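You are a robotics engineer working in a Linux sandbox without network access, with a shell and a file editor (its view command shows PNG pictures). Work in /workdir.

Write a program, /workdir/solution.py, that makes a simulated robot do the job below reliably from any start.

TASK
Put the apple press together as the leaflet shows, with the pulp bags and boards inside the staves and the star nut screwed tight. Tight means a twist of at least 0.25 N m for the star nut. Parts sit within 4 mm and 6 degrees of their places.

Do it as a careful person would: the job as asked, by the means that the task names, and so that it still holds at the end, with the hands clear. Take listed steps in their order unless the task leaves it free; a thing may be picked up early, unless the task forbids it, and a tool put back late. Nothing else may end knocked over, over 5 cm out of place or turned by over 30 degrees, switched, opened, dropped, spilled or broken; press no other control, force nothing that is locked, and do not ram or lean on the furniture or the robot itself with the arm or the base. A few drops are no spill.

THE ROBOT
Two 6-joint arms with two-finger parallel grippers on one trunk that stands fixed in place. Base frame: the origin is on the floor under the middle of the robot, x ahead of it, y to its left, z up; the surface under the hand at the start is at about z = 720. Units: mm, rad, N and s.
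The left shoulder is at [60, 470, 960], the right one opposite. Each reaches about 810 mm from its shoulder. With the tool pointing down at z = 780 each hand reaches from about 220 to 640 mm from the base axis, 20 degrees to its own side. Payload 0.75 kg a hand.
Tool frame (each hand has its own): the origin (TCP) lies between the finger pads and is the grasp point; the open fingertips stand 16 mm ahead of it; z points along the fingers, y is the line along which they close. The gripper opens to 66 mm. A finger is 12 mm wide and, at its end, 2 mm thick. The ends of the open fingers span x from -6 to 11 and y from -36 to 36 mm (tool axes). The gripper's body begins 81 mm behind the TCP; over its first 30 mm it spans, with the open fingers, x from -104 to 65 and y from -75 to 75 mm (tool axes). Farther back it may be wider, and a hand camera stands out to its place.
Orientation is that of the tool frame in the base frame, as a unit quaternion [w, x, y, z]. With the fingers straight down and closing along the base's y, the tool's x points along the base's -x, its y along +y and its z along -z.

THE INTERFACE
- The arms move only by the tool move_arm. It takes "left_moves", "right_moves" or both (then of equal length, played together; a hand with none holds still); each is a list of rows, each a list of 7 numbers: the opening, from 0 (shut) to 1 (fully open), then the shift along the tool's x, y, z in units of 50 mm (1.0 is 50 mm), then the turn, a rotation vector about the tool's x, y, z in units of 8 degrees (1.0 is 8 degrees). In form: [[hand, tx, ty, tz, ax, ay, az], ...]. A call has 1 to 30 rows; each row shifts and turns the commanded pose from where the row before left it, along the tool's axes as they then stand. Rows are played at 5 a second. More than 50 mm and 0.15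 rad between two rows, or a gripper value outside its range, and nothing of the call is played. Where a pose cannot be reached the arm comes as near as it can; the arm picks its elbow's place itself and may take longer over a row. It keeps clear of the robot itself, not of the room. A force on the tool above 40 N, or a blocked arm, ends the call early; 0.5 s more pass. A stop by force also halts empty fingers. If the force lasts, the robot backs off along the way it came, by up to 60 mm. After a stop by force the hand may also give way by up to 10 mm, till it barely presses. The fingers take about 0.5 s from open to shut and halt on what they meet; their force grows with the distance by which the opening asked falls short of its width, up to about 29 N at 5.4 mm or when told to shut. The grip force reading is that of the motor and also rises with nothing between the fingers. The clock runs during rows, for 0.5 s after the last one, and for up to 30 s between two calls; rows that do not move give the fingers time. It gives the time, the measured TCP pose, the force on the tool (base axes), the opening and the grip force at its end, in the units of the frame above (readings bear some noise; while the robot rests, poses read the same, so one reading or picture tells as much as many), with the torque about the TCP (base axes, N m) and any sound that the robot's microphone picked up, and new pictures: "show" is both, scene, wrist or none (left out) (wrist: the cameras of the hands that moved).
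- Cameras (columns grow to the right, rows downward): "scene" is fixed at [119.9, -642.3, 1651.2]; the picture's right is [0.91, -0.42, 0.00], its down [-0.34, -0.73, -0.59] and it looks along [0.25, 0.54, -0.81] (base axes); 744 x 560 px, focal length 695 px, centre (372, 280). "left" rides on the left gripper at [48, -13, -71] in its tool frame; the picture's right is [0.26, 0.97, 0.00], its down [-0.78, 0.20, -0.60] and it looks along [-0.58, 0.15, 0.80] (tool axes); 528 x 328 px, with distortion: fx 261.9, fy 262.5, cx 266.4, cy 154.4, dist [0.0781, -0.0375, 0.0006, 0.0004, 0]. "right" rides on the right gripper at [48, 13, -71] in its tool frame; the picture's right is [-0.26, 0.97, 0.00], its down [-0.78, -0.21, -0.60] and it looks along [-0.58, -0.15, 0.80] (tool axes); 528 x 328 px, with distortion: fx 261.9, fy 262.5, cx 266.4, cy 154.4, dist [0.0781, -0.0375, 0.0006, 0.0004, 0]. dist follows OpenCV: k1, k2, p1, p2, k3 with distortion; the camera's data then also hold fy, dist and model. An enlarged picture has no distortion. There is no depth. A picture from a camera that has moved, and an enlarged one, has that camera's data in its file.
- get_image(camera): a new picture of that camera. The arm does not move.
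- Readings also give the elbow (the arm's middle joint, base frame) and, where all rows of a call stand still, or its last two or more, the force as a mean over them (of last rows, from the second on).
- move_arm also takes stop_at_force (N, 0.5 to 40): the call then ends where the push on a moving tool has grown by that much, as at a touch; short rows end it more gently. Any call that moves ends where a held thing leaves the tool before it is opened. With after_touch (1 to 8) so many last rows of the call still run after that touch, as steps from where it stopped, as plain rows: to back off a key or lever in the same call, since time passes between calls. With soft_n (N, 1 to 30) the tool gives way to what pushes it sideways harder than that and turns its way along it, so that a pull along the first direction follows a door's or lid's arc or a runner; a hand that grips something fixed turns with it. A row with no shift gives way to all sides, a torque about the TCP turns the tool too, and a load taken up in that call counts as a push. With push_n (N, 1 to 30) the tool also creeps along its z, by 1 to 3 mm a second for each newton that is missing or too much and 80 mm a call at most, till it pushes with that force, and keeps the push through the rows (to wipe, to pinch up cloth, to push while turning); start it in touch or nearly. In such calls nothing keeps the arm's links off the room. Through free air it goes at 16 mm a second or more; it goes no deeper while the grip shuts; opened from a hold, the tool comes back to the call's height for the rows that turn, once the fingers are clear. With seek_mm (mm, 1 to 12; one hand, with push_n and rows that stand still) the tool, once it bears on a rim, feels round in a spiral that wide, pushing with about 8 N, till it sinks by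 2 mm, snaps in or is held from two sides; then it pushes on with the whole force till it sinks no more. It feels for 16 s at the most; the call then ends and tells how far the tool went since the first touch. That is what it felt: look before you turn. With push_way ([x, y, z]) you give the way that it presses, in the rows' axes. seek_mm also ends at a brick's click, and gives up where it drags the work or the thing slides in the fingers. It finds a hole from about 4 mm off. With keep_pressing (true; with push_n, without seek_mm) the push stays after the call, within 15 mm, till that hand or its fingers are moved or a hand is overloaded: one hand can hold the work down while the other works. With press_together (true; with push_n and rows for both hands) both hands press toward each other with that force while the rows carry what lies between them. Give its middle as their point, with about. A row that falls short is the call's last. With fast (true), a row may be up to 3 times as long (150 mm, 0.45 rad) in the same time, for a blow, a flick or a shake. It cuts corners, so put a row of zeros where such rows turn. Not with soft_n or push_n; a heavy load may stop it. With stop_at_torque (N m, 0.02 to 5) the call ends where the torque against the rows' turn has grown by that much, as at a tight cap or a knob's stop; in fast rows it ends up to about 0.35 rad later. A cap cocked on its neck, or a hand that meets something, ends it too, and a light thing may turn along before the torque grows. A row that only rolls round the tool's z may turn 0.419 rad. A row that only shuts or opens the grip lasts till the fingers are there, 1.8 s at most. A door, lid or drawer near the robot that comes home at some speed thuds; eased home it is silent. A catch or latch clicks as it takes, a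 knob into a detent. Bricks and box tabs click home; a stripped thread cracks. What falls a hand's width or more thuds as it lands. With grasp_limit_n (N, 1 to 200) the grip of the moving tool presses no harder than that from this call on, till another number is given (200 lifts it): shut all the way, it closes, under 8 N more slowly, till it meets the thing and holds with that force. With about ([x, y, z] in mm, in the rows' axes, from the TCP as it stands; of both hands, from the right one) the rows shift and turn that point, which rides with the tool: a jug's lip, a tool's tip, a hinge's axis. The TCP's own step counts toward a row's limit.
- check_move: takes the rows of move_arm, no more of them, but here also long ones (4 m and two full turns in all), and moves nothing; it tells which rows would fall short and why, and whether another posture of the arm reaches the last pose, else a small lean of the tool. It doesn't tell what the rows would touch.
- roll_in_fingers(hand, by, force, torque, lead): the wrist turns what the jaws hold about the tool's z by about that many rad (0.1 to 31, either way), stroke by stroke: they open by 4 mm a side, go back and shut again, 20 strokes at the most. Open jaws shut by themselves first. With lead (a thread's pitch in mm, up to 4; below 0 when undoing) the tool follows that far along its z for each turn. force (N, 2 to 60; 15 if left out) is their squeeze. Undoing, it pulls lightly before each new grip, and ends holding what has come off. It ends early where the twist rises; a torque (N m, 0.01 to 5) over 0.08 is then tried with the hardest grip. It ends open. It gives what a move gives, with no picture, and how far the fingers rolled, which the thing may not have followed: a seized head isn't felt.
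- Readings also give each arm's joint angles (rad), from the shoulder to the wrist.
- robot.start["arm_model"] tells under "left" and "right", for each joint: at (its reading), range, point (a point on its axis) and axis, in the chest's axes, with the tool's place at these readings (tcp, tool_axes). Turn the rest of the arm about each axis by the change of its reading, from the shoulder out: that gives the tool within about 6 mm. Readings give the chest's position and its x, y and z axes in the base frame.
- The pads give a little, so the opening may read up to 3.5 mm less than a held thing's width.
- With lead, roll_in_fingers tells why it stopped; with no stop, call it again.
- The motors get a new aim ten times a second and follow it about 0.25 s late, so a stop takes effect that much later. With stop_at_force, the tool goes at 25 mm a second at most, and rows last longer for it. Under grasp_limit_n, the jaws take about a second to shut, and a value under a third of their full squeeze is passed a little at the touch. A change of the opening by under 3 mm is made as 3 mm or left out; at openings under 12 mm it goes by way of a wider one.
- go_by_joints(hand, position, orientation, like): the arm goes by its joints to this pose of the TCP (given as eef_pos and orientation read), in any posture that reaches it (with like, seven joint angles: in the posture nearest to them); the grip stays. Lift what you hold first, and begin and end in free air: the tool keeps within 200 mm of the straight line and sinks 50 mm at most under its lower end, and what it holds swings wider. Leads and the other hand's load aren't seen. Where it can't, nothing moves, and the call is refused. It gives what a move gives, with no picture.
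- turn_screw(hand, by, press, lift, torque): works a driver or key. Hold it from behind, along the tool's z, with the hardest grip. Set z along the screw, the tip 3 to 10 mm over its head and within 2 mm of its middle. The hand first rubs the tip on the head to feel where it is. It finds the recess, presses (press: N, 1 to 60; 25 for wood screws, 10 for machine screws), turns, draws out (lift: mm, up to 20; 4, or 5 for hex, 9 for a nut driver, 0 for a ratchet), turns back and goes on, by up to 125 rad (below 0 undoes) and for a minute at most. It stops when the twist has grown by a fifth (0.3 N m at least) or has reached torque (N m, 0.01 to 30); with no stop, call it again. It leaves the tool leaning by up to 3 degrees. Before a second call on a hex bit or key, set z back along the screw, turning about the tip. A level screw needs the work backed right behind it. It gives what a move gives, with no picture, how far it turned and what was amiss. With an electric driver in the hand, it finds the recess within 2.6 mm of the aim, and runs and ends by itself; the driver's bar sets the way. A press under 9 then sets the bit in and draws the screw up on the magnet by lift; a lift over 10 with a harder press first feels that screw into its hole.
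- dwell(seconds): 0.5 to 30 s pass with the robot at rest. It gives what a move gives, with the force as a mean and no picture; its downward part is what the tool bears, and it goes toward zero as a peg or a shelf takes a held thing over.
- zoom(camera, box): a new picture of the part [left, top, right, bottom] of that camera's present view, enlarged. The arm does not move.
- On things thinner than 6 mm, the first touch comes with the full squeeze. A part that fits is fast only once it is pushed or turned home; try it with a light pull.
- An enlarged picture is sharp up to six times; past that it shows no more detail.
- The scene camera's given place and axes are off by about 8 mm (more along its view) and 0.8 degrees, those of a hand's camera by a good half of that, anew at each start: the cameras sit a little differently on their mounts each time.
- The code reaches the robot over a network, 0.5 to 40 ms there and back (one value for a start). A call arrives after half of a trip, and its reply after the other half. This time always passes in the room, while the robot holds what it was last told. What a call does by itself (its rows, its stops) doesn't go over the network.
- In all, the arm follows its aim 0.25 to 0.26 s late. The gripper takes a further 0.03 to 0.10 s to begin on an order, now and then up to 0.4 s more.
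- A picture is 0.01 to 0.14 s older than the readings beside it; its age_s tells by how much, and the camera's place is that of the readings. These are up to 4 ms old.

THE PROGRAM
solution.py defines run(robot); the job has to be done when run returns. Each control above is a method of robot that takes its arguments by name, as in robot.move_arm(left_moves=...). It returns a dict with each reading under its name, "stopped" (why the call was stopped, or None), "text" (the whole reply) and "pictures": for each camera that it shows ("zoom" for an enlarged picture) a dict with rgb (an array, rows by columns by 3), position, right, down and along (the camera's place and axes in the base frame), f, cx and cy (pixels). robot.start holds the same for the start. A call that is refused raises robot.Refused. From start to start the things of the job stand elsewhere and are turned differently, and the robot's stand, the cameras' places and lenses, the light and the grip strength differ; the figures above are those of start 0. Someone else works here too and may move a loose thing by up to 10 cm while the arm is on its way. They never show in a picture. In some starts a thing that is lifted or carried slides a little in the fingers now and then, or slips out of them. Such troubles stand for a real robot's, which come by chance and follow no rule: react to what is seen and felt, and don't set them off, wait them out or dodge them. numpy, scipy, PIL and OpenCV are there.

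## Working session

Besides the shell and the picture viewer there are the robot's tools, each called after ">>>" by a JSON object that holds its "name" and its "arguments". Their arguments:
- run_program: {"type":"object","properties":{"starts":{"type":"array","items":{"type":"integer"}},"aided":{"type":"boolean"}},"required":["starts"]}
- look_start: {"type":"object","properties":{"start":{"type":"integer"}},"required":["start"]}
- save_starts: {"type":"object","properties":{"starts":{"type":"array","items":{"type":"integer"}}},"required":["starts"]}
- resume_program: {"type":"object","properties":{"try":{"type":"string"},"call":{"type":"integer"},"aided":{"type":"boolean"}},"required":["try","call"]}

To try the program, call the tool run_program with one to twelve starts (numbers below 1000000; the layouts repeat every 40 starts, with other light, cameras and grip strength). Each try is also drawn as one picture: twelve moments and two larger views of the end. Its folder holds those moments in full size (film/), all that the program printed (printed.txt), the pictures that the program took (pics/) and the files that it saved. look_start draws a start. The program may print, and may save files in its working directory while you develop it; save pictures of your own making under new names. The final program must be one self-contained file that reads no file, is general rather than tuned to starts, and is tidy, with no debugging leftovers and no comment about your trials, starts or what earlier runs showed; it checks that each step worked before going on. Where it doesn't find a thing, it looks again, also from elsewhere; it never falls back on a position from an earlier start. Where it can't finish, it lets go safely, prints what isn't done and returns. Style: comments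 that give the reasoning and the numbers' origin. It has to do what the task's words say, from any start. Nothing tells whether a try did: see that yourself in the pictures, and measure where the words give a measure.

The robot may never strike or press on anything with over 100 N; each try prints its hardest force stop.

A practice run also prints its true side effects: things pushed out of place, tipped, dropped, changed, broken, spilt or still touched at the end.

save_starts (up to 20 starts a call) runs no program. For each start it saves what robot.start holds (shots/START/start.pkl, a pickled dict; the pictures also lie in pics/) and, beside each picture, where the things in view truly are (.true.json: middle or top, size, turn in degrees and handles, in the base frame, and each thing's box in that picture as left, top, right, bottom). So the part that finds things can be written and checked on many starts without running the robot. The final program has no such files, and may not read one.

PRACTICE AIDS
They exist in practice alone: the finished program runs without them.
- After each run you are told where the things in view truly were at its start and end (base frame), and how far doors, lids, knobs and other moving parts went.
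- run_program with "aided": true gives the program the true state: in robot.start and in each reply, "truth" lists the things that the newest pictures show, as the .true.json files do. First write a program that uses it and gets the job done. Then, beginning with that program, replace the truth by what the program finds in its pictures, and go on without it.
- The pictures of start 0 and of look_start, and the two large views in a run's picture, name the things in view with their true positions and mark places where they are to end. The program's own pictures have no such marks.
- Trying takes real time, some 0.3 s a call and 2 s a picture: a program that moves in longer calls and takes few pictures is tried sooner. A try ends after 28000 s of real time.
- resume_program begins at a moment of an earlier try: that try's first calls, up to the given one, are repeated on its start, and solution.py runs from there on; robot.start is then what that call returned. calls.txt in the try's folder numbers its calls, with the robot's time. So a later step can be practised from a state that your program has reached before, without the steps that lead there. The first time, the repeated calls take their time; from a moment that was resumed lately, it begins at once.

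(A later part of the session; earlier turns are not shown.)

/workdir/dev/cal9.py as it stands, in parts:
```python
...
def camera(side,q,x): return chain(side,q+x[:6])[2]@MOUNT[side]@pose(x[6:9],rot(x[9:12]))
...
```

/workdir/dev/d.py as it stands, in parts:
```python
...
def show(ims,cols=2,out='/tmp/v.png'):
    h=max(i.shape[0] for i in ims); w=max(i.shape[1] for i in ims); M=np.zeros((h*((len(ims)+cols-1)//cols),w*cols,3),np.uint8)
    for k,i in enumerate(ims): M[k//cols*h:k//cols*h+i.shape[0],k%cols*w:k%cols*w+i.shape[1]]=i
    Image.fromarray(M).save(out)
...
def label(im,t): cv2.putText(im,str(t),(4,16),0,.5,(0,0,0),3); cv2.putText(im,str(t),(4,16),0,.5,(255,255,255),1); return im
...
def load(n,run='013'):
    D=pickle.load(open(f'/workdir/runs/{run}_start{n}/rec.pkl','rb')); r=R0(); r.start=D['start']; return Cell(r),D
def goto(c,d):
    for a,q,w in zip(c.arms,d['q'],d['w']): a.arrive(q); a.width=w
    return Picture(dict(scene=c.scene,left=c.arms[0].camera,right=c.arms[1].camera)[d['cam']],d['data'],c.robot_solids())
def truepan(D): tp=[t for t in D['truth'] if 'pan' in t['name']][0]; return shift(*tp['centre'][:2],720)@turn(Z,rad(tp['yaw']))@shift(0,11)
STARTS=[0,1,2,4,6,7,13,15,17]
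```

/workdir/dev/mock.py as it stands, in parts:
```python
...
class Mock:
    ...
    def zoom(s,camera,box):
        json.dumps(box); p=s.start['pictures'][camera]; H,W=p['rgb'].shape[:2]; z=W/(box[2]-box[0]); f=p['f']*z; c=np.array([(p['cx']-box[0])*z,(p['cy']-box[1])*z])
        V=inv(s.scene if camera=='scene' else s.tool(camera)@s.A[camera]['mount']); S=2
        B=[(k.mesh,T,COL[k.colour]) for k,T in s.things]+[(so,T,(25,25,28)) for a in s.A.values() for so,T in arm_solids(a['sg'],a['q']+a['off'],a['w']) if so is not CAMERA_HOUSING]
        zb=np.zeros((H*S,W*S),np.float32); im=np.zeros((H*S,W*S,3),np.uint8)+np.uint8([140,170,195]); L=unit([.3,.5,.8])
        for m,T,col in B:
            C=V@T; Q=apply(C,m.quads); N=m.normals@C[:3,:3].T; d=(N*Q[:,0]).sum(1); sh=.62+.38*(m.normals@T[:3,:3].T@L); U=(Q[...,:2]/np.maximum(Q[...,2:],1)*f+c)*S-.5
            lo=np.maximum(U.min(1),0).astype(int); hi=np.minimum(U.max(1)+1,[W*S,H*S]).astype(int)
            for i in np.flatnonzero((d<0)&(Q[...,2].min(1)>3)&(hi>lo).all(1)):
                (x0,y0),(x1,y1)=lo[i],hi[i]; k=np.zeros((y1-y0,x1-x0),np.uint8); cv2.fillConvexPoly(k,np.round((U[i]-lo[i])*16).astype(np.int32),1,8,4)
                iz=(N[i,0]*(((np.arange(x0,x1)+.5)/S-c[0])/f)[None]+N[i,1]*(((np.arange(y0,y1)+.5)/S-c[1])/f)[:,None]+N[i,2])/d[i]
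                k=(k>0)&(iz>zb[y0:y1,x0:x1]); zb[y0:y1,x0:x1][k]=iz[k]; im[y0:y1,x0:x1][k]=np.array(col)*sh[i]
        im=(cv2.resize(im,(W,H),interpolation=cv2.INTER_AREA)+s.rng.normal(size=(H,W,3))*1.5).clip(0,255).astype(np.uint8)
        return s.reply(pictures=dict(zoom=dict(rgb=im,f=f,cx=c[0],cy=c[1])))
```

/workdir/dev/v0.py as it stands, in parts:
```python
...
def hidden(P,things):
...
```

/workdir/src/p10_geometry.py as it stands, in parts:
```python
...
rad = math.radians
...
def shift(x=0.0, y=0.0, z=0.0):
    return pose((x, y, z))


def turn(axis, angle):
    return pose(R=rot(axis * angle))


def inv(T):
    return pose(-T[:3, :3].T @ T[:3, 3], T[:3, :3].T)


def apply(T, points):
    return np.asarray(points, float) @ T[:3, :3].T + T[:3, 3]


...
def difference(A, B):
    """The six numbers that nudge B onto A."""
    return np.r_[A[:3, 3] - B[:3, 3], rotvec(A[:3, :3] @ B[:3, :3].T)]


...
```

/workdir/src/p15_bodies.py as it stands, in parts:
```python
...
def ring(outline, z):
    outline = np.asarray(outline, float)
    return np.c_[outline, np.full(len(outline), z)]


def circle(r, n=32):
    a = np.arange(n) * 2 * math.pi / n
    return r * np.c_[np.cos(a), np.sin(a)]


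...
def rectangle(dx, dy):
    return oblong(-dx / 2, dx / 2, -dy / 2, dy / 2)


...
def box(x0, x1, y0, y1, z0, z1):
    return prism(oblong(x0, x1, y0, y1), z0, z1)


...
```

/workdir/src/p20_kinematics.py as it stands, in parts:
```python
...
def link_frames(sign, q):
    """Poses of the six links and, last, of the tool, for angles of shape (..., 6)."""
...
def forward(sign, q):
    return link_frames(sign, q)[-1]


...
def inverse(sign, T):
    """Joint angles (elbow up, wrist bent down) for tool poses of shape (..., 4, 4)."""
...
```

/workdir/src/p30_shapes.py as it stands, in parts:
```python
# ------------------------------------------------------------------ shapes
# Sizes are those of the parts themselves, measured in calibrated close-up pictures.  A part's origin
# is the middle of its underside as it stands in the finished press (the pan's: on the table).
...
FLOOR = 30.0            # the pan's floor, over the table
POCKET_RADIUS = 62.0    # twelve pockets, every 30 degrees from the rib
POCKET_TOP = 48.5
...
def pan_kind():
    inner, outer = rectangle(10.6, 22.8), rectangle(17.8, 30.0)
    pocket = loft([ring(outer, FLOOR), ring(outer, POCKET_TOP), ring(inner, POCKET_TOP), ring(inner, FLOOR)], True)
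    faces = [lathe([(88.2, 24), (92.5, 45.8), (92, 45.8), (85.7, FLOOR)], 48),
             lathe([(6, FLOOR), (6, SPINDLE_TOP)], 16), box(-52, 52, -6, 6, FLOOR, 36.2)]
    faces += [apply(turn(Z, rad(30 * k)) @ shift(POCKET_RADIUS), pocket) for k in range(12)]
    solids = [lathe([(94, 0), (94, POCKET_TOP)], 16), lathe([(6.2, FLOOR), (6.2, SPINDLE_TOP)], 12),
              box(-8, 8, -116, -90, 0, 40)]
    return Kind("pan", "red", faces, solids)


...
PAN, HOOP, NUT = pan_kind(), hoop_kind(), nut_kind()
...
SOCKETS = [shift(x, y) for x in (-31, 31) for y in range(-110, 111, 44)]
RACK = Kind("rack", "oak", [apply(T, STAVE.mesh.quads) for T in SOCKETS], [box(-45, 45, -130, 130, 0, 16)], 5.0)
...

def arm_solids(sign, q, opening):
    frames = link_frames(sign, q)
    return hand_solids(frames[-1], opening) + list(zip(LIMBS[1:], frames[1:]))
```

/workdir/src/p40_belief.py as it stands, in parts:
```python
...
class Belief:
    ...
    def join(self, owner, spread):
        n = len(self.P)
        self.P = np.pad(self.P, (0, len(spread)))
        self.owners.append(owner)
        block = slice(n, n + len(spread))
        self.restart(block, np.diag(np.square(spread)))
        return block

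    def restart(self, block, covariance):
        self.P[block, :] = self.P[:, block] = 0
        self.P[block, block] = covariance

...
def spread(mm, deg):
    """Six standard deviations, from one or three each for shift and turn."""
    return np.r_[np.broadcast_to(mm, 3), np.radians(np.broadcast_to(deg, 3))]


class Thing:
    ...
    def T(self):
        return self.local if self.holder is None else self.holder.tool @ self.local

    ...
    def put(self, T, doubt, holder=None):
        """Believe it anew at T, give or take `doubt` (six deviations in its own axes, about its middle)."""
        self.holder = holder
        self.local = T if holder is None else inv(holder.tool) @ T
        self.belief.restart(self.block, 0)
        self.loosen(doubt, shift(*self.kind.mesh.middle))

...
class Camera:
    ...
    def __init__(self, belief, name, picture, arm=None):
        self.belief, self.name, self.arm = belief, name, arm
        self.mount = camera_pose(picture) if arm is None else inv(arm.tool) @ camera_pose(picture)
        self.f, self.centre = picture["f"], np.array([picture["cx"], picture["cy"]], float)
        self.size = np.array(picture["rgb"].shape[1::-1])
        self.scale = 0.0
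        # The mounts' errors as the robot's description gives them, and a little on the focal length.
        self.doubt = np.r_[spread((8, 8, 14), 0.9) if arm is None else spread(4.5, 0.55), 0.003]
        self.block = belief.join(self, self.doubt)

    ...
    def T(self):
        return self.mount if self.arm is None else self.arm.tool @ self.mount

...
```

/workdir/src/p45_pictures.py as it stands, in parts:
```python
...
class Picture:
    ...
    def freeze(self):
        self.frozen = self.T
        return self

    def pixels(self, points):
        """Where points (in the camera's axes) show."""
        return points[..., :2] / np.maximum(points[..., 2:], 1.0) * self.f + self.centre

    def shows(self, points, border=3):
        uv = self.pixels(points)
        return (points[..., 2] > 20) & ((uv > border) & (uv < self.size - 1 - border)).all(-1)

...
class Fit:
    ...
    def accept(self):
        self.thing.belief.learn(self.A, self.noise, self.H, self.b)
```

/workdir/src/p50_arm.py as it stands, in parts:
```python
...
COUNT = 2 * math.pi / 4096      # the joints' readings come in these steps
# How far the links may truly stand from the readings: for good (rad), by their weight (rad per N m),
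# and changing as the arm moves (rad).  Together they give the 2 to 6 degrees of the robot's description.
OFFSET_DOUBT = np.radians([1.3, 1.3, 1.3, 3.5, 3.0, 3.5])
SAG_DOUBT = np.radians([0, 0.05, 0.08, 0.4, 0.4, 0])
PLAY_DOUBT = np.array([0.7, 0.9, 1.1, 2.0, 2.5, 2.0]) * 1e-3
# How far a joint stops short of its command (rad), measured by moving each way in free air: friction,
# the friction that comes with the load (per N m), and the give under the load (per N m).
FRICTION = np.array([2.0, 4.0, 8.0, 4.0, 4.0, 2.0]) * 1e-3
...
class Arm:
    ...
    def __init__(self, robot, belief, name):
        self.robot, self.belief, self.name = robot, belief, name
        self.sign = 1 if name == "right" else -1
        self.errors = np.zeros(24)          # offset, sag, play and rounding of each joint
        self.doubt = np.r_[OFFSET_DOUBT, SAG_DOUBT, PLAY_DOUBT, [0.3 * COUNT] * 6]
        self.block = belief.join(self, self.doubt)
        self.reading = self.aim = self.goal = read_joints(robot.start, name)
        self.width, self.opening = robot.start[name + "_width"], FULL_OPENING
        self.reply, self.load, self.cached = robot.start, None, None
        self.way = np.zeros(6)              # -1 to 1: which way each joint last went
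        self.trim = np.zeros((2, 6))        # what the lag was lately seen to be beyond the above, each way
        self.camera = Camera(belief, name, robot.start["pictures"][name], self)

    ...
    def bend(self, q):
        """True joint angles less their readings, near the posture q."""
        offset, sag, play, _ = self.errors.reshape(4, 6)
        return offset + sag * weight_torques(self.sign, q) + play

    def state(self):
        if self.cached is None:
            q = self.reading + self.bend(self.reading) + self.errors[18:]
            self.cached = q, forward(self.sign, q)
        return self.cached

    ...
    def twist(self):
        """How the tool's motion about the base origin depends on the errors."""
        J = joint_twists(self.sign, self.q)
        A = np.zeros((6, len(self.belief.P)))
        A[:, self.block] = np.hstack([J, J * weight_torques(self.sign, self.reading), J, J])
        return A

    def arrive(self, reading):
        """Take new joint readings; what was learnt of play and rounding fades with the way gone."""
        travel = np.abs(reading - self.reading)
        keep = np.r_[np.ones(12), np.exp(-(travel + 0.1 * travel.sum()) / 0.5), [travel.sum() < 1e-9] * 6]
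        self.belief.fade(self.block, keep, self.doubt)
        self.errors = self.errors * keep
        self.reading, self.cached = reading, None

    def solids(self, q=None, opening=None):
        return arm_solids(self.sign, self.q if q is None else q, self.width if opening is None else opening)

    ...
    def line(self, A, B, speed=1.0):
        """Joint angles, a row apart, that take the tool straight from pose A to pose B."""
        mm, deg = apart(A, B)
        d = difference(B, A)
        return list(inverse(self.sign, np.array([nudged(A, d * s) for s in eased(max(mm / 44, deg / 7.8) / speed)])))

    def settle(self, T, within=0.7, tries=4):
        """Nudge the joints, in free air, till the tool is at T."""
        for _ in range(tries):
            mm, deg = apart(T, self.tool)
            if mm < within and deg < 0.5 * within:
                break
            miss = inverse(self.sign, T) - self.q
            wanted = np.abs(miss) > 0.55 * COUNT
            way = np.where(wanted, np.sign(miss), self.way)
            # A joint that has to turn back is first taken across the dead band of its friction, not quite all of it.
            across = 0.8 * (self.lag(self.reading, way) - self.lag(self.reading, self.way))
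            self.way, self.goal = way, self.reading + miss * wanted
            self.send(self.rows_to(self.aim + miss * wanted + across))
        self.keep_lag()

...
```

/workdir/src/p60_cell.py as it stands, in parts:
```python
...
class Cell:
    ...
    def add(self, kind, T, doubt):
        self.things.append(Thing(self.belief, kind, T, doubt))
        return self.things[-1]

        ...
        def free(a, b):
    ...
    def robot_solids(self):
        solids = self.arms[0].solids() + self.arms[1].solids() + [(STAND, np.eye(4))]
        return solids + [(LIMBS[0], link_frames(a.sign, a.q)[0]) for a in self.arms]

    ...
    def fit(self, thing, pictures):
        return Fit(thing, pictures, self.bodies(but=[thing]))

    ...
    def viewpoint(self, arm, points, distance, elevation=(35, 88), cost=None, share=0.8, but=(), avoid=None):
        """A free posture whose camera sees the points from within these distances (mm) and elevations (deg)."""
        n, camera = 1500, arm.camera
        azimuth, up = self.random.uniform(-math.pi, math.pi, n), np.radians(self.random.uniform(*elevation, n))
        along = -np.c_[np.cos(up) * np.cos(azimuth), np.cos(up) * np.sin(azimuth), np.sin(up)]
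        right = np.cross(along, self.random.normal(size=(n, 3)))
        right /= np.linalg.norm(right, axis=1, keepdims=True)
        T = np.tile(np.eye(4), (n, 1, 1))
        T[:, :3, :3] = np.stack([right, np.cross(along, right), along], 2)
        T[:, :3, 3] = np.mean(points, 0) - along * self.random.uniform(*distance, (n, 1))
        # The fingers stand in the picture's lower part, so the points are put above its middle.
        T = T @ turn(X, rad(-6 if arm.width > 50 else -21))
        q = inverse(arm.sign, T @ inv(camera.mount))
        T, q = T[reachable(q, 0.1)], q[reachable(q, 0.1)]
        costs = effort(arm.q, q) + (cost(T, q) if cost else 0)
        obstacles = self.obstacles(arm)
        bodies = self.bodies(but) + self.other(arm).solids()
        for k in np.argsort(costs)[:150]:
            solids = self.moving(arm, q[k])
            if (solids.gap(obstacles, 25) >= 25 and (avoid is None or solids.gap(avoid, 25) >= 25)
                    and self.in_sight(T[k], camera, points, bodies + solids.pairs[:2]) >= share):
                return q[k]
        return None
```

```bash
cd /workdir; python - <<'E'
s=open('src/p50_arm.py').read()
s=s.replace('''# How far the links may truly stand from the readings: for good (rad), by their weight (rad per N m),
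# and changing as the arm moves (rad).  Together they give the 2 to 6 degrees of the robot's description.
OFFSET_DOUBT = np.radians([1.3, 1.3, 1.3, 3.5, 3.0, 3.5])
SAG_DOUBT = np.radians([0, 0.05, 0.08, 0.4, 0.4, 0])
PLAY_DOUBT = np.array([0.7, 0.9, 1.1, 2.0, 2.5, 2.0]) * 1e-3''','''# How far the links may truly stand from the readings: for good (rad), by their weight (rad per N m),
# changing as the arm moves (rad), and all together (mm).  These make up the "some millimetres and
# 2 to 6 degrees" of the robot's description.
OFFSET_DOUBT = np.radians([1.2, 1.0, 1.0, 3.0, 2.2, 3.0])
SAG_DOUBT = np.radians([0, 0.03, 0.04, 0.35, 0.25, 0])
PLAY_DOUBT = np.array([0.7, 0.8, 0.9, 1.5, 1.5, 1.5]) * 1e-3
BASE_DOUBT = np.array([3.5, 3.5, 3.0])''')
s=s.replace('''np.zeros(24)          # offset, sag, play and rounding of each joint''','''np.zeros(27)          # offset, sag, play and rounding of each joint; shift of the whole arm''')
s=s.replace("[0.3 * COUNT] * 6]","[0.3 * COUNT] * 6, BASE_DOUBT]")
s=s.replace("offset, sag, play, _ = self.errors.reshape(4, 6)","offset, sag, play = self.errors[:18].reshape(3, 6)")
s=s.replace('''self.errors[18:]
            self.cached = q, forward(self.sign, q)''','''self.errors[18:24]
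            self.cached = q, self.tool_at(q)''')
s=s.replace('''    def state(self):''','''    def frames_at(self, q):
        return [shift(*self.errors[24:]) @ F for F in link_frames(self.sign, q)]

    def tool_at(self, q):
        return shift(*self.errors[24:]) @ forward(self.sign, q)

    def joints_for(self, T):
        return inverse(self.sign, shift(*-self.errors[24:]) @ T)

    def state(self):''')
s=s.replace("self.reading), J, J])","self.reading), J, J, np.eye(6, 3)])")
s=s.replace("[travel.sum() < 1e-9] * 6]","[travel.sum() < 1e-9] * 6, 1, 1, 1]")
s=s.replace("return arm_solids(self.sign, self.q if q is None else q, self.width if opening is None else opening)","return arm_solids(self.frames_at(self.q if q is None else q), self.width if opening is None else opening)")
s=s.replace("list(inverse(self.sign, np.array([nudged","list(self.joints_for(np.array([nudged").replace("miss = inverse(self.sign, T) - self.q","miss = self.joints_for(T) - self.q")
open('src/p50_arm.py','w').write(s)
s=open('src/p30_shapes.py').read()
s=s.replace('''def arm_solids(sign, q, opening):
    frames = link_frames(sign, q)
''','''def arm_solids(frames, opening):
'''); open('src/p30_shapes.py','w').write(s)
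s=open('src/p60_cell.py').read()
s=s.replace("inverse(arm.sign, T @ inv(camera.mount))","arm.joints_for(T @ inv(camera.mount))").replace("link_frames(a.sign, a.q)[0]","a.frames_at(a.q)[0]"); open('src/p60_cell.py','w').write(s)
s=open('src/p40_belief.py').read()
s=s.replace("spread(4.5, 0.55)","spread((3.5, 3.5, 7), 0.4)"); open('src/p40_belief.py','w').write(s)
s=open('dev/mock.py').read()
s=s.replace("arm_solids(a['sg'],a['q']+a['off'],a['w'])","arm_solids(link_frames(a['sg'],a['q']+a['off']),a['w'])"); open('dev/mock.py','w').write(s)
E
cat >> dev/d.py <<'E'
def truerack(D):
    S=[t for t in D['truth'] if 'stave' in t['name']]; c=np.array([t['centre'][:2] for t in S]); return shift(*(c.min(0)+c.max(0))/2,729)@turn(Z,rad(S[0]['yaw']+90))
E
cat > /tmp/a.py <<'E'
exec(open('/workdir/dev/d.py').read())
q0=PAN.mesh.quads.copy()
for ms in (1,0.993):
  PAN.mesh=pan_kind().mesh
  for a in('points','quads'): getattr(PAN.mesh,a)[...,:2]*=ms
  SC=[];SU=[];E=[]
  for n in STARTS:
    c,D=load(n); P=truepan(D); K=truerack(D)
    for cam in [a.camera for a in c.arms]+[c.scene]: cam.doubt[6]=.015; c.belief.restart(cam.block,np.diag(cam.doubt**2))
    pan=c.add(PAN,P,spread((.4,.4,.3),(.03,.03,.4))); rack=c.add(RACK,K,spread((1,1,.3),(.03,.03,.5)))
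    for it in range(2):
        sc=[]
        for d in D['rec']:
            p=goto(c,d)
            for th in (pan,rack)[:it+1]:
                f=c.fit(th,[p])
                if f.score>0.4 and f.amount>40:
                    f.accept(); sc.append(f'{th.kind.name[0]}{f.score:.2f}/{f.surprise:.0f}')
                    if it: SU.append(f.surprise**2)
        if it==0:
            for o in c.arms+[a.camera for a in c.arms]+[c.scene]: c.belief.restart(o.block,np.diag(o.doubt**2))
            pan.put(P,spread((.4,.4,.3),(.03,.03,.4)))
    if n==0: print(' '.join(sc))
    SC.append([x.scale for x in(c.scene,c.arms[0].camera,c.arms[1].camera)]); E.append(difference(rack.T,K)[:3])
  print(ms,np.mean(SC,0)*100,np.std(SC,0)*100,np.mean(SU),np.mean(E,0),np.std(E,0))
E
python /tmp/a.py
```

```text
p0.82/0 r0.80/2 p0.82/1 r0.81/1 p0.77/1 p0.81/0 r0.83/2 p0.79/1 p0.78/2 p0.77/2 p0.80/2 p0.77/2 p0.79/1 r0.82/2 p0.80/3 r0.79/2 r0.81/2 p0.83/0 r0.83/0 p0.77/1 p0.79/2 p0.79/1 p0.79/2 p0.80/1 r0.80/1 p0.82/3
1 [-0.59 -1.66 -1.97] [1.28 0.38 1.51] 2.923226761623254 [-0.58  1.3   0.07] [0.37 0.22 0.11]
p0.82/0 r0.81/1 p0.82/0 r0.81/1 p0.77/2 p0.81/0 r0.83/2 p0.79/1 p0.78/2 p0.77/2 p0.80/2 p0.77/2 p0.79/1 r0.82/1 p0.81/2 r0.81/2 r0.81/2 p0.83/0 r0.83/0 p0.77/1 p0.79/2 p0.79/1 p0.78/2 p0.80/2 r0.81/1 p0.82/2
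0.993 [-0.15 -0.9  -1.29] [1.14 0.58 1.49] 2.5227974931458137 [-0.27  0.65 -0.08] [0.34 0.17 0.11]
```

```bash
cd /workdir; sed -i 's/for ms in (1,0.993):/for ms,mz in ((0.986,1),(0.98,1),(0.986,.986),(.993,1.01)):/; s/getattr(PAN.mesh,a)\[...,:2\]\*=ms/g=getattr(PAN.mesh,a); g[...,:2]*=ms; g[...,2]=46+(g[...,2]-46)*mz/; s/    if n==0: print.*//; s/print(ms,np.mean/print(ms,mz,np.mean/' /tmp/a.py; sed -i 's/^  for a in(.points.,.quads.): g=/  for a in("points","quads"): g=/' /tmp/a.py; echo "print(np.array(SC).T*100)" >> /tmp/a.py; python /tmp/a.py
```

```text
0.986 1 [ 0.15 -0.25 -0.77] [0.9  0.76 1.54] 2.606564204676341 [ 0.06 -0.07 -0.26] [0.32 0.17 0.17]
0.98 1 [ 0.44  0.31 -0.55] [0.65 0.87 1.58] 3.0010524593396384 [ 0.33 -0.69 -0.41] [0.33 0.23 0.22]
0.986 0.986 [-0.03 -0.8  -1.47] [0.74 0.47 1.42] 2.5129839840348525 [ 0.08 -0.09 -0.34] [0.32 0.17 0.11]
0.993 1.01 [-0.09 -0.67 -1.2 ] [1.07 0.72 1.74] 2.7023190937244537 [-0.3   0.65 -0.05] [0.33 0.18 0.14]
[[ 1.05 -1.65  0.43 -0.74  1.96 -0.1  -1.24 -0.68  0.18]
 [-0.64 -0.69 -0.67  0.1  -0.82 -0.16  0.4  -1.54 -2.03]
 [-0.11  0.44 -1.07 -0.43 -2.36 -5.39  0.63 -0.82 -1.72]]
```

```bash
cd /workdir; python - <<'E'
s=open('src/p30_shapes.py').read()
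s=s.replace("POCKET_RADIUS = 62.0 ","POCKET_RADIUS = 61.0 ").replace("rectangle(10.6, 22.8), rectangle(17.8, 30.0)","rectangle(10.5, 22.5), rectangle(17.5, 29.6)")
s=s.replace("[(88.2, 24), (92.5, 45.8), (92, 45.8), (85.7, FLOOR)]","[(87, 24), (91.2, 45.8), (90.7, 45.8), (84.5, FLOOR)]").replace("box(-52, 52, -6, 6, FLOOR, 36.2)","box(-51.5, 51.5, -6, 6, FLOOR, 36.2)")
open('src/p30_shapes.py','w').write(s)
E
cat > /tmp/a.py <<'E'
exec(open('/workdir/dev/d.py').read())
for n in STARTS:
    c,D=load(n); P=truepan(D); K=truerack(D); m0=[a.camera.mount.copy() for a in c.arms]
    for cam in [a.camera for a in c.arms]+[c.scene]: cam.doubt[6]=.015; c.belief.restart(cam.block,np.diag(cam.doubt**2))
    pan=c.add(PAN,P,spread((.4,.4,.3),(.03,.03,.4))); rack=c.add(RACK,K,spread((1,1,.3),(.03,.03,.5)))
    for it in range(2):
        for d in D['rec']:
            p=goto(c,d)
            for th in (pan,rack)[:it+1]:
                f=c.fit(th,[p])
                if f.score>0.4 and f.amount>40: f.accept()
        if it==0:
            for o in c.arms+[a.camera for a in c.arms]+[c.scene]: c.belief.restart(o.block,np.diag(o.doubt**2))
            pan.put(P,spread((.4,.4,.3),(.03,.03,.4)))
    sd=np.sqrt(np.diag(c.belief.P))
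    for a,m in zip(c.arms,m0):
        sp=D['start']['pictures'][a.name]; w=[d for d in D['rec'] if d['tag']=='first' and d['cam']==a.name][0]['data']
        print(n,a.name[0],'scale %.1f+-%.1f'%(a.camera.scale*100,sd[a.camera.block][6]*100),(inv(m)@a.camera.mount)[:3,3],sd[a.camera.block][:3],'given',m[:3,3],round(sp['f'],1),round(w['f'],1),np.array(sp['dist'])[:2])
E
python /tmp/a.py
```

```text
0 l scale -0.3+-0.3 [1.82 4.88 9.1 ] [0.49 0.38 1.19] given [ 49.75 -12.35 -70.97] 261.9 269.2 [ 0.08 -0.04]
0 r scale 0.1+-0.4 [ 0.06 -1.52 -4.52] [0.57 0.56 1.78] given [ 47.44  12.25 -70.54] 261.9 269.2 [ 0.08 -0.04]
1 l scale -0.2+-0.3 [4.01 4.49 0.22] [0.45 0.42 1.09] given [ 47.6  -14.05 -71.19] 261.9 269.2 [ 0.08 -0.04]
1 r scale 0.7+-0.4 [-4.73  4.84  3.3 ] [0.51 0.56 1.85] given [ 48.51  13.18 -71.14] 261.9 269.2 [ 0.08 -0.04]
2 l scale -0.6+-0.3 [ 3.56  4.69 -0.47] [0.55 0.63 1.36] given [ 48.24 -13.82 -71.36] 261.9 269.2 [ 0.08 -0.04]
2 r scale -0.1+-0.4 [-2.91 -2.41  2.2 ] [0.64 0.76 1.96] given [ 48.06  13.45 -70.87] 261.9 269.2 [ 0.08 -0.04]
4 l scale 0.7+-0.3 [-0.44 -0.01 -5.91] [0.71 0.62 1.31] given [ 48.46 -11.16 -71.35] 261.9 269.2 [ 0.08 -0.04]
4 r scale -0.0+-0.4 [ -0.48   0.6  -13.04] [0.78 0.71 1.55] given [ 46.42  11.44 -68.67] 261.9 269.2 [ 0.08 -0.04]
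6 l scale 0.0+-0.3 [ 4.06  0.61 11.26] [0.43 0.45 1.17] given [ 48.56 -14.06 -71.65] 261.9 269.2 [ 0.08 -0.04]
6 r scale -1.6+-0.4 [0.5  0.26 2.18] [0.92 1.17 2.22] given [ 47.48  13.34 -71.18] 261.9 269.2 [ 0.08 -0.04]
7 l scale 0.3+-0.2 [-3.14 -0.9  -2.08] [0.47 0.49 1.11] given [ 47.06 -11.71 -71.13] 261.9 269.2 [ 0.08 -0.04]
7 r scale -4.6+-0.5 [ 0.39 -2.51 14.44] [0.83 1.06 2.28] given [ 48.82  12.65 -70.84] 261.9 269.2 [ 0.08 -0.04]
13 l scale 0.6+-0.4 [ 2.83 -0.51  6.38] [0.53 0.46 1.4 ] given [ 49.53 -12.25 -71.95] 261.9 269.2 [ 0.08 -0.04]
13 r scale 0.9+-0.4 [ 3.07  0.38 -4.67] [0.53 0.48 1.87] given [ 47.61  12.68 -70.09] 261.9 269.2 [ 0.08 -0.04]
15 l scale -1.3+-0.4 [-2.32  7.8  11.98] [0.54 0.64 1.67] given [ 49.84 -12.63 -70.56] 261.9 269.2 [ 0.08 -0.04]
15 r scale -0.4+-0.4 [ 1.94 -0.55  6.37] [0.53 0.46 1.68] given [ 47.3   12.36 -71.  ] 261.9 269.2 [ 0.08 -0.04]
17 l scale -1.6+-0.3 [-2.44 -1.42  5.75] [0.46 0.37 1.43] given [ 47.47 -12.26 -71.44] 261.9 269.2 [ 0.08 -0.04]
17 r scale -1.1+-0.3 [ 6.28 -1.7   2.5 ] [0.57 0.6  1.74] given [ 48.16  12.09 -71.11] 261.9 269.2 [ 0.08 -0.04]
```

```bash
cd /workdir; python - <<'E'
import pickle,numpy as np
np.set_printoptions(precision=1,suppress=True,linewidth=200)
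OUT=pickle.load(open('/tmp/free.pkl','rb'))
for n,o in OUT.items(): print(n,np.array([l[3]*100 for l in o[1]]),np.array([np.linalg.inv(l[4]+1e-6*np.eye(7))[6,6]**.5*100 for l in o[1]]).mean().round(1))
E
cat > /tmp/a.py <<'E'
exec(open('/workdir/dev/d.py').read())
c,D=load(7); show([d['data']['rgb'] for d in D['rec'][13:19]],3)
E
python /tmp/a.py
```

```text
0 [-2.6 -1.8 -3.8  0.4  0.7 -0.3 -1.3 -3.4  0.7  0.7 -0.9 -0.2] 1.6
1 [-5.9 -2.8 -0.2  0.5 -3.  -0.1 -0.6 -1.3  0.   0.5  0.7 -0.9] 2.9
2 [-2.7 -1.7 -3.7 -0.1 -0.7  0.  -0.8 -4.3  0.4 -2.8 -1.9 -0.3] 1.7
4 [-2.7 -0.3  0.1 -3.5 -2.4  0.5 -8.  -1.9 -0.3 -3.6 -0.6 -2.8] 2.5
6 [-3.9 -2.7 -0.7 -0.1 -1.3 -3.  -2.3 -2.9 -5.2  0.3 -2.9 -2.9] 1.9
7 [-6.4 -0.7 -1.4 -1.8 -1.4 -1.2 -0.8 -6.5 -0.5 -2.3 -8.  -4.4] 1.8
13 [-8.4  1.1 -1.7 -0.9 -0.3 -1.4  5.3 -2.4  0.4 -1.8  1.8  0.1] 2.4
15 [ 0.6 -1.1 -4.  -0.1 -1.4 -1.5 -2.6 -6.4  0.   0.8 -0.4  1.1] 1.9
17 [-5.9 -4.8 -5.5 -4.8  0.3 -0.1 -2.9 -2.4 -0.3  0.5 -0.9 -0.3] 1.8
```

View /tmp/v.png

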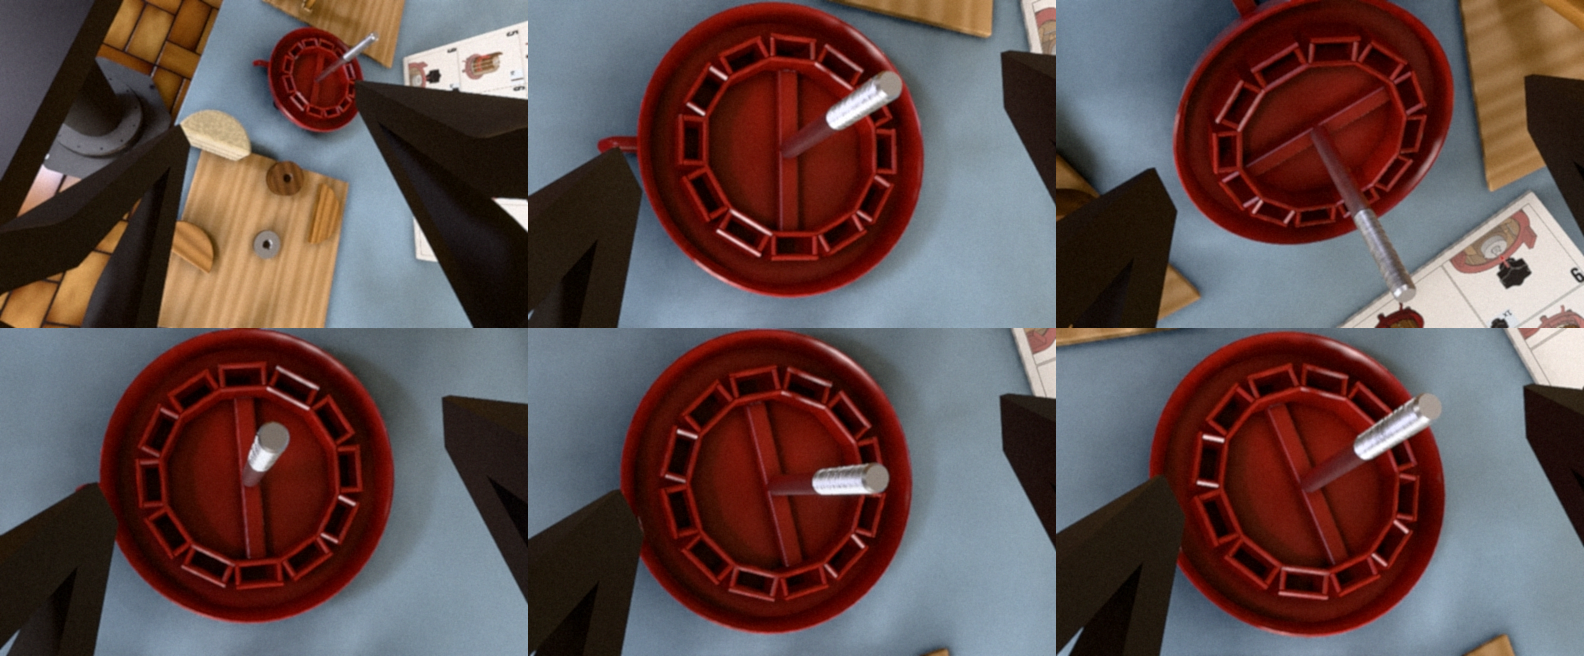

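```bash
cd /workdir; sed -i 's/lathe(\[(6, FLOOR), (6, SPINDLE_TOP)\], 16)/lathe([(6, FLOOR), (6, SPINDLE_TOP - 1), (5, SPINDLE_TOP)], 16)/' src/p30_shapes.py
cat >> dev/d.py <<'E'
def calibrated(n):
    c,D=load(n); P=truepan(D); K=truerack(D)
    pan=c.add(PAN,P,spread((.4,.4,.3),(.03,.03,.4))); rack=c.add(RACK,K,spread((1,1,.3),(.03,.03,.5)))
    for it in range(2):
        pics=[]
        for d in D['rec']:
            p=goto(c,d); p.tag=d['tag']
            for th in (pan,rack)[:it+1]:
                f=c.fit(th,[p])
                if f.score>0.4 and f.amount>40: f.accept()
            pics.append(p.freeze())
        if it==0:
            for o in c.arms+[a.camera for a in c.arms]+[c.scene]: c.belief.restart(o.block,np.diag(o.doubt**2))
            pan.put(P,spread((.4,.4,.3),(.03,.03,.4)))
    for p in pics: p.maps={}
    return c,D,pics
E
cat > /tmp/a.py <<'E'
exec(open('/workdir/dev/d.py').read())
ims=[]
for n in STARTS:
    c,D,pics=calibrated(n); pickle.dump((c.things,pics,D['truth']),open(f'/tmp/cal{n}.pkl','wb')) if 0 else 0
    xs,ys=np.meshgrid(np.arange(900,100,-2.6),np.arange(700,-700,-2.6),indexing='ij'); G=np.stack([xs,ys,0*xs+725],-1); out=np.zeros(xs.shape+(3,),np.uint8); best=np.zeros(xs.shape)
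    for p in pics:
        if p.tag in('pan','scenepan'): continue
        V=apply(inv(p.T),G); uv=p.pixels(V).astype(np.float32); ok=p.shows(V); ok[ok]=~hidden(V[ok],[(s,inv(p.T)@T) for s,T in p.robot_solids]); d=p.T[:3,3]-G; w=ok*(d[...,2]/np.linalg.norm(d,axis=2))**2*(0.1 if p.camera is c.scene else 1)
        im=cv2.remap(p.rgb,uv,None,cv2.INTER_LINEAR); out[w>best]=im[w>best]; best=np.maximum(best,w)
    ims.append(label(out,n))
show(ims,3)
E
python /tmp/a.py
```

```text
(no output)
```

View /tmp/v.png

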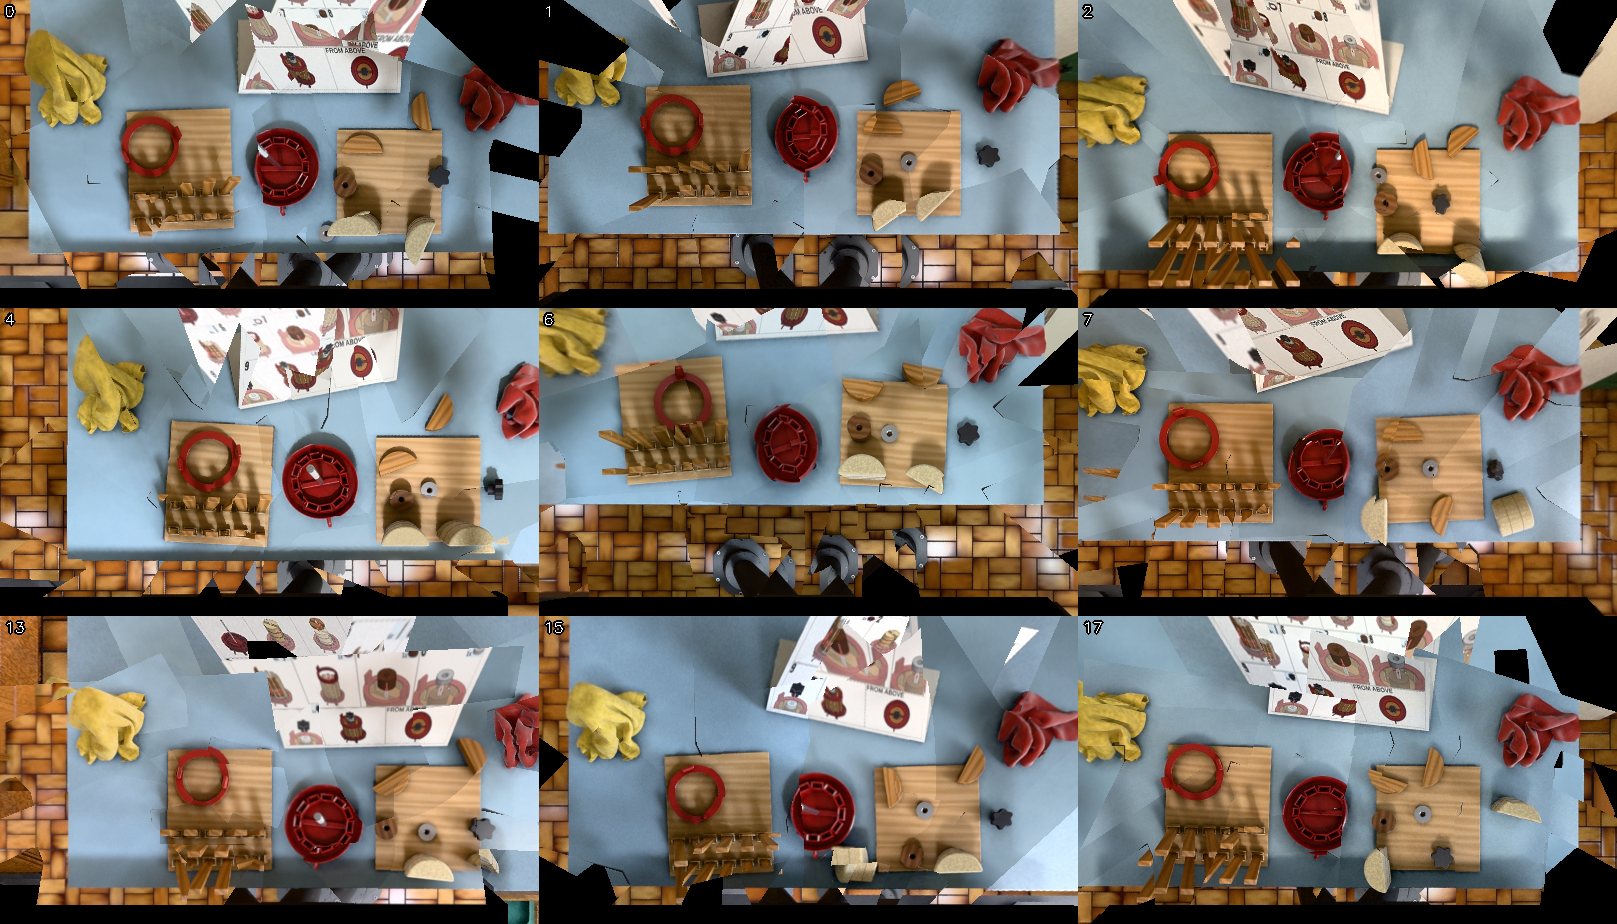

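```bash
cd /workdir; cat > /tmp/a.py <<'E'
exec(open('/workdir/dev/d.py').read())
import collections
# rough places read off the maps (px in the montage tile): block, washer, nut
M={0:((345,183),(326,232),(438,173)),1:((331,173),(369,161),(450,155)),2:((307,203),(300,175),(363,202)),4:((400,190),(429,182),(495,181)),6:((320,121),(350,125),(430,125)),7:((309,161),(353,160),(417,160)),13:((387,211),(427,215),(484,212)),15:((372,240),(386,194),(463,202)),17:((305,206),(344,197),(364,241))}
S=collections.defaultdict(list)
for n in STARTS:
    c,D,pics=calibrated(n); pan,rack=c.things; pts={}
    xy=lambda u:np.array([900-2.6*u[1],700-2.6*u[0]])
    cir=np.r_[circle(12,8),circle(15,8)]
    pts['walnut']=ring(xy(M[n][0])+cir,748); pts['grey']=ring(xy(M[n][1])+cir,738); pts['black']=ring(xy(M[n][2])+cir*.6,745)
    pts['red']=apply(pan.T,ring(np.r_[circle(78,20),circle(35,10)],32)); pts['stave']=np.concatenate([apply(rack.T@T,[[0,0,z] for z in(60,90,115)]) for T in SOCKETS])
    pts['mat']=apply(rack.T,[[x,y,0] for x in (70,90) for y in range(-110,111,20)]); pts['table']=apply(pan.T,ring(circle(110,24),0))
    for t in D['truth']:
        if 'bag' in t['name']: pts['cream']=ring(t['centre'][:2]+cir*.6,t['centre'][2]+5)
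        if 'pressing' in t['name']: pts['board']=ring(t['centre'][:2]+cir,745)
    for p in pics:
        if p.tag in('scene','scenepan','pan'): continue
        for k,P in pts.items():
            V=apply(inv(p.T),P); ok=p.shows(V); ok[ok]=~hidden(V[ok],[(s,inv(p.T)@T) for s,T in p.robot_solids])
            if ok.mean()>.5 and (p.camera is not c.scene or k in('red','table','cream','stave')):
                u=np.round(p.pixels(V[ok])).astype(int); v=np.log(p.image[u[:,1],u[:,0]]**2); S[k].append(np.median(np.c_[v[:,0]-v[:,1],v[:,2]-v[:,1],v[:,0]*0+v.mean(1)],0))
for k,v in S.items(): v=np.array(v); print(k.ljust(7),len(v),*[np.percentile(v[:,i],[3,15,50,85,97]) for i in range(3)])
E
python /tmp/a.py
```

```text
red     33 [1.41 1.51 1.6  1.78 1.84] [-0.58 -0.51 -0.2  -0.15 -0.08] [3.06 3.19 3.31 3.44 3.64]
stave   29 [0.33 0.35 0.41 0.49 0.53] [-1.6  -1.26 -0.85 -0.72 -0.62] [3.87 3.99 4.34 4.61 4.7 ]
table   33 [-0.19 -0.17 -0.12 -0.05  0.1 ] [0.   0.03 0.08 0.1  0.12] [4.41 4.47 4.65 4.9  5.13]
walnut  31 [0.31 0.36 0.41 0.47 0.49] [-0.69 -0.65 -0.51 -0.34 -0.23] [4.02 4.07 4.19 4.45 4.66]
grey    28 [-0.03 -0.01  0.03  0.07  0.08] [-0.07 -0.05 -0.01  0.02  0.03] [4.76 4.82 4.97 5.05 5.25]
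mat     31 [0.28 0.3  0.34 0.39 0.49] [-0.89 -0.76 -0.59 -0.49 -0.45] [3.77 4.06 4.37 4.6  4.65]
board   29 [0.32 0.33 0.35 0.4  0.43] [-0.91 -0.71 -0.58 -0.53 -0.48] [4.28 4.68 4.76 4.88 4.93]
cream   26 [0.05 0.07 0.1  0.13 0.2 ] [-0.43 -0.28 -0.24 -0.22 -0.18] [4.45 5.09 5.2  5.3  5.35]
black   17 [-0.04 -0.02  0.    0.09  0.11] [-0.07 -0.02  0.06  0.09  0.11] [3.73 3.84 4.1  4.33 4.74]
```

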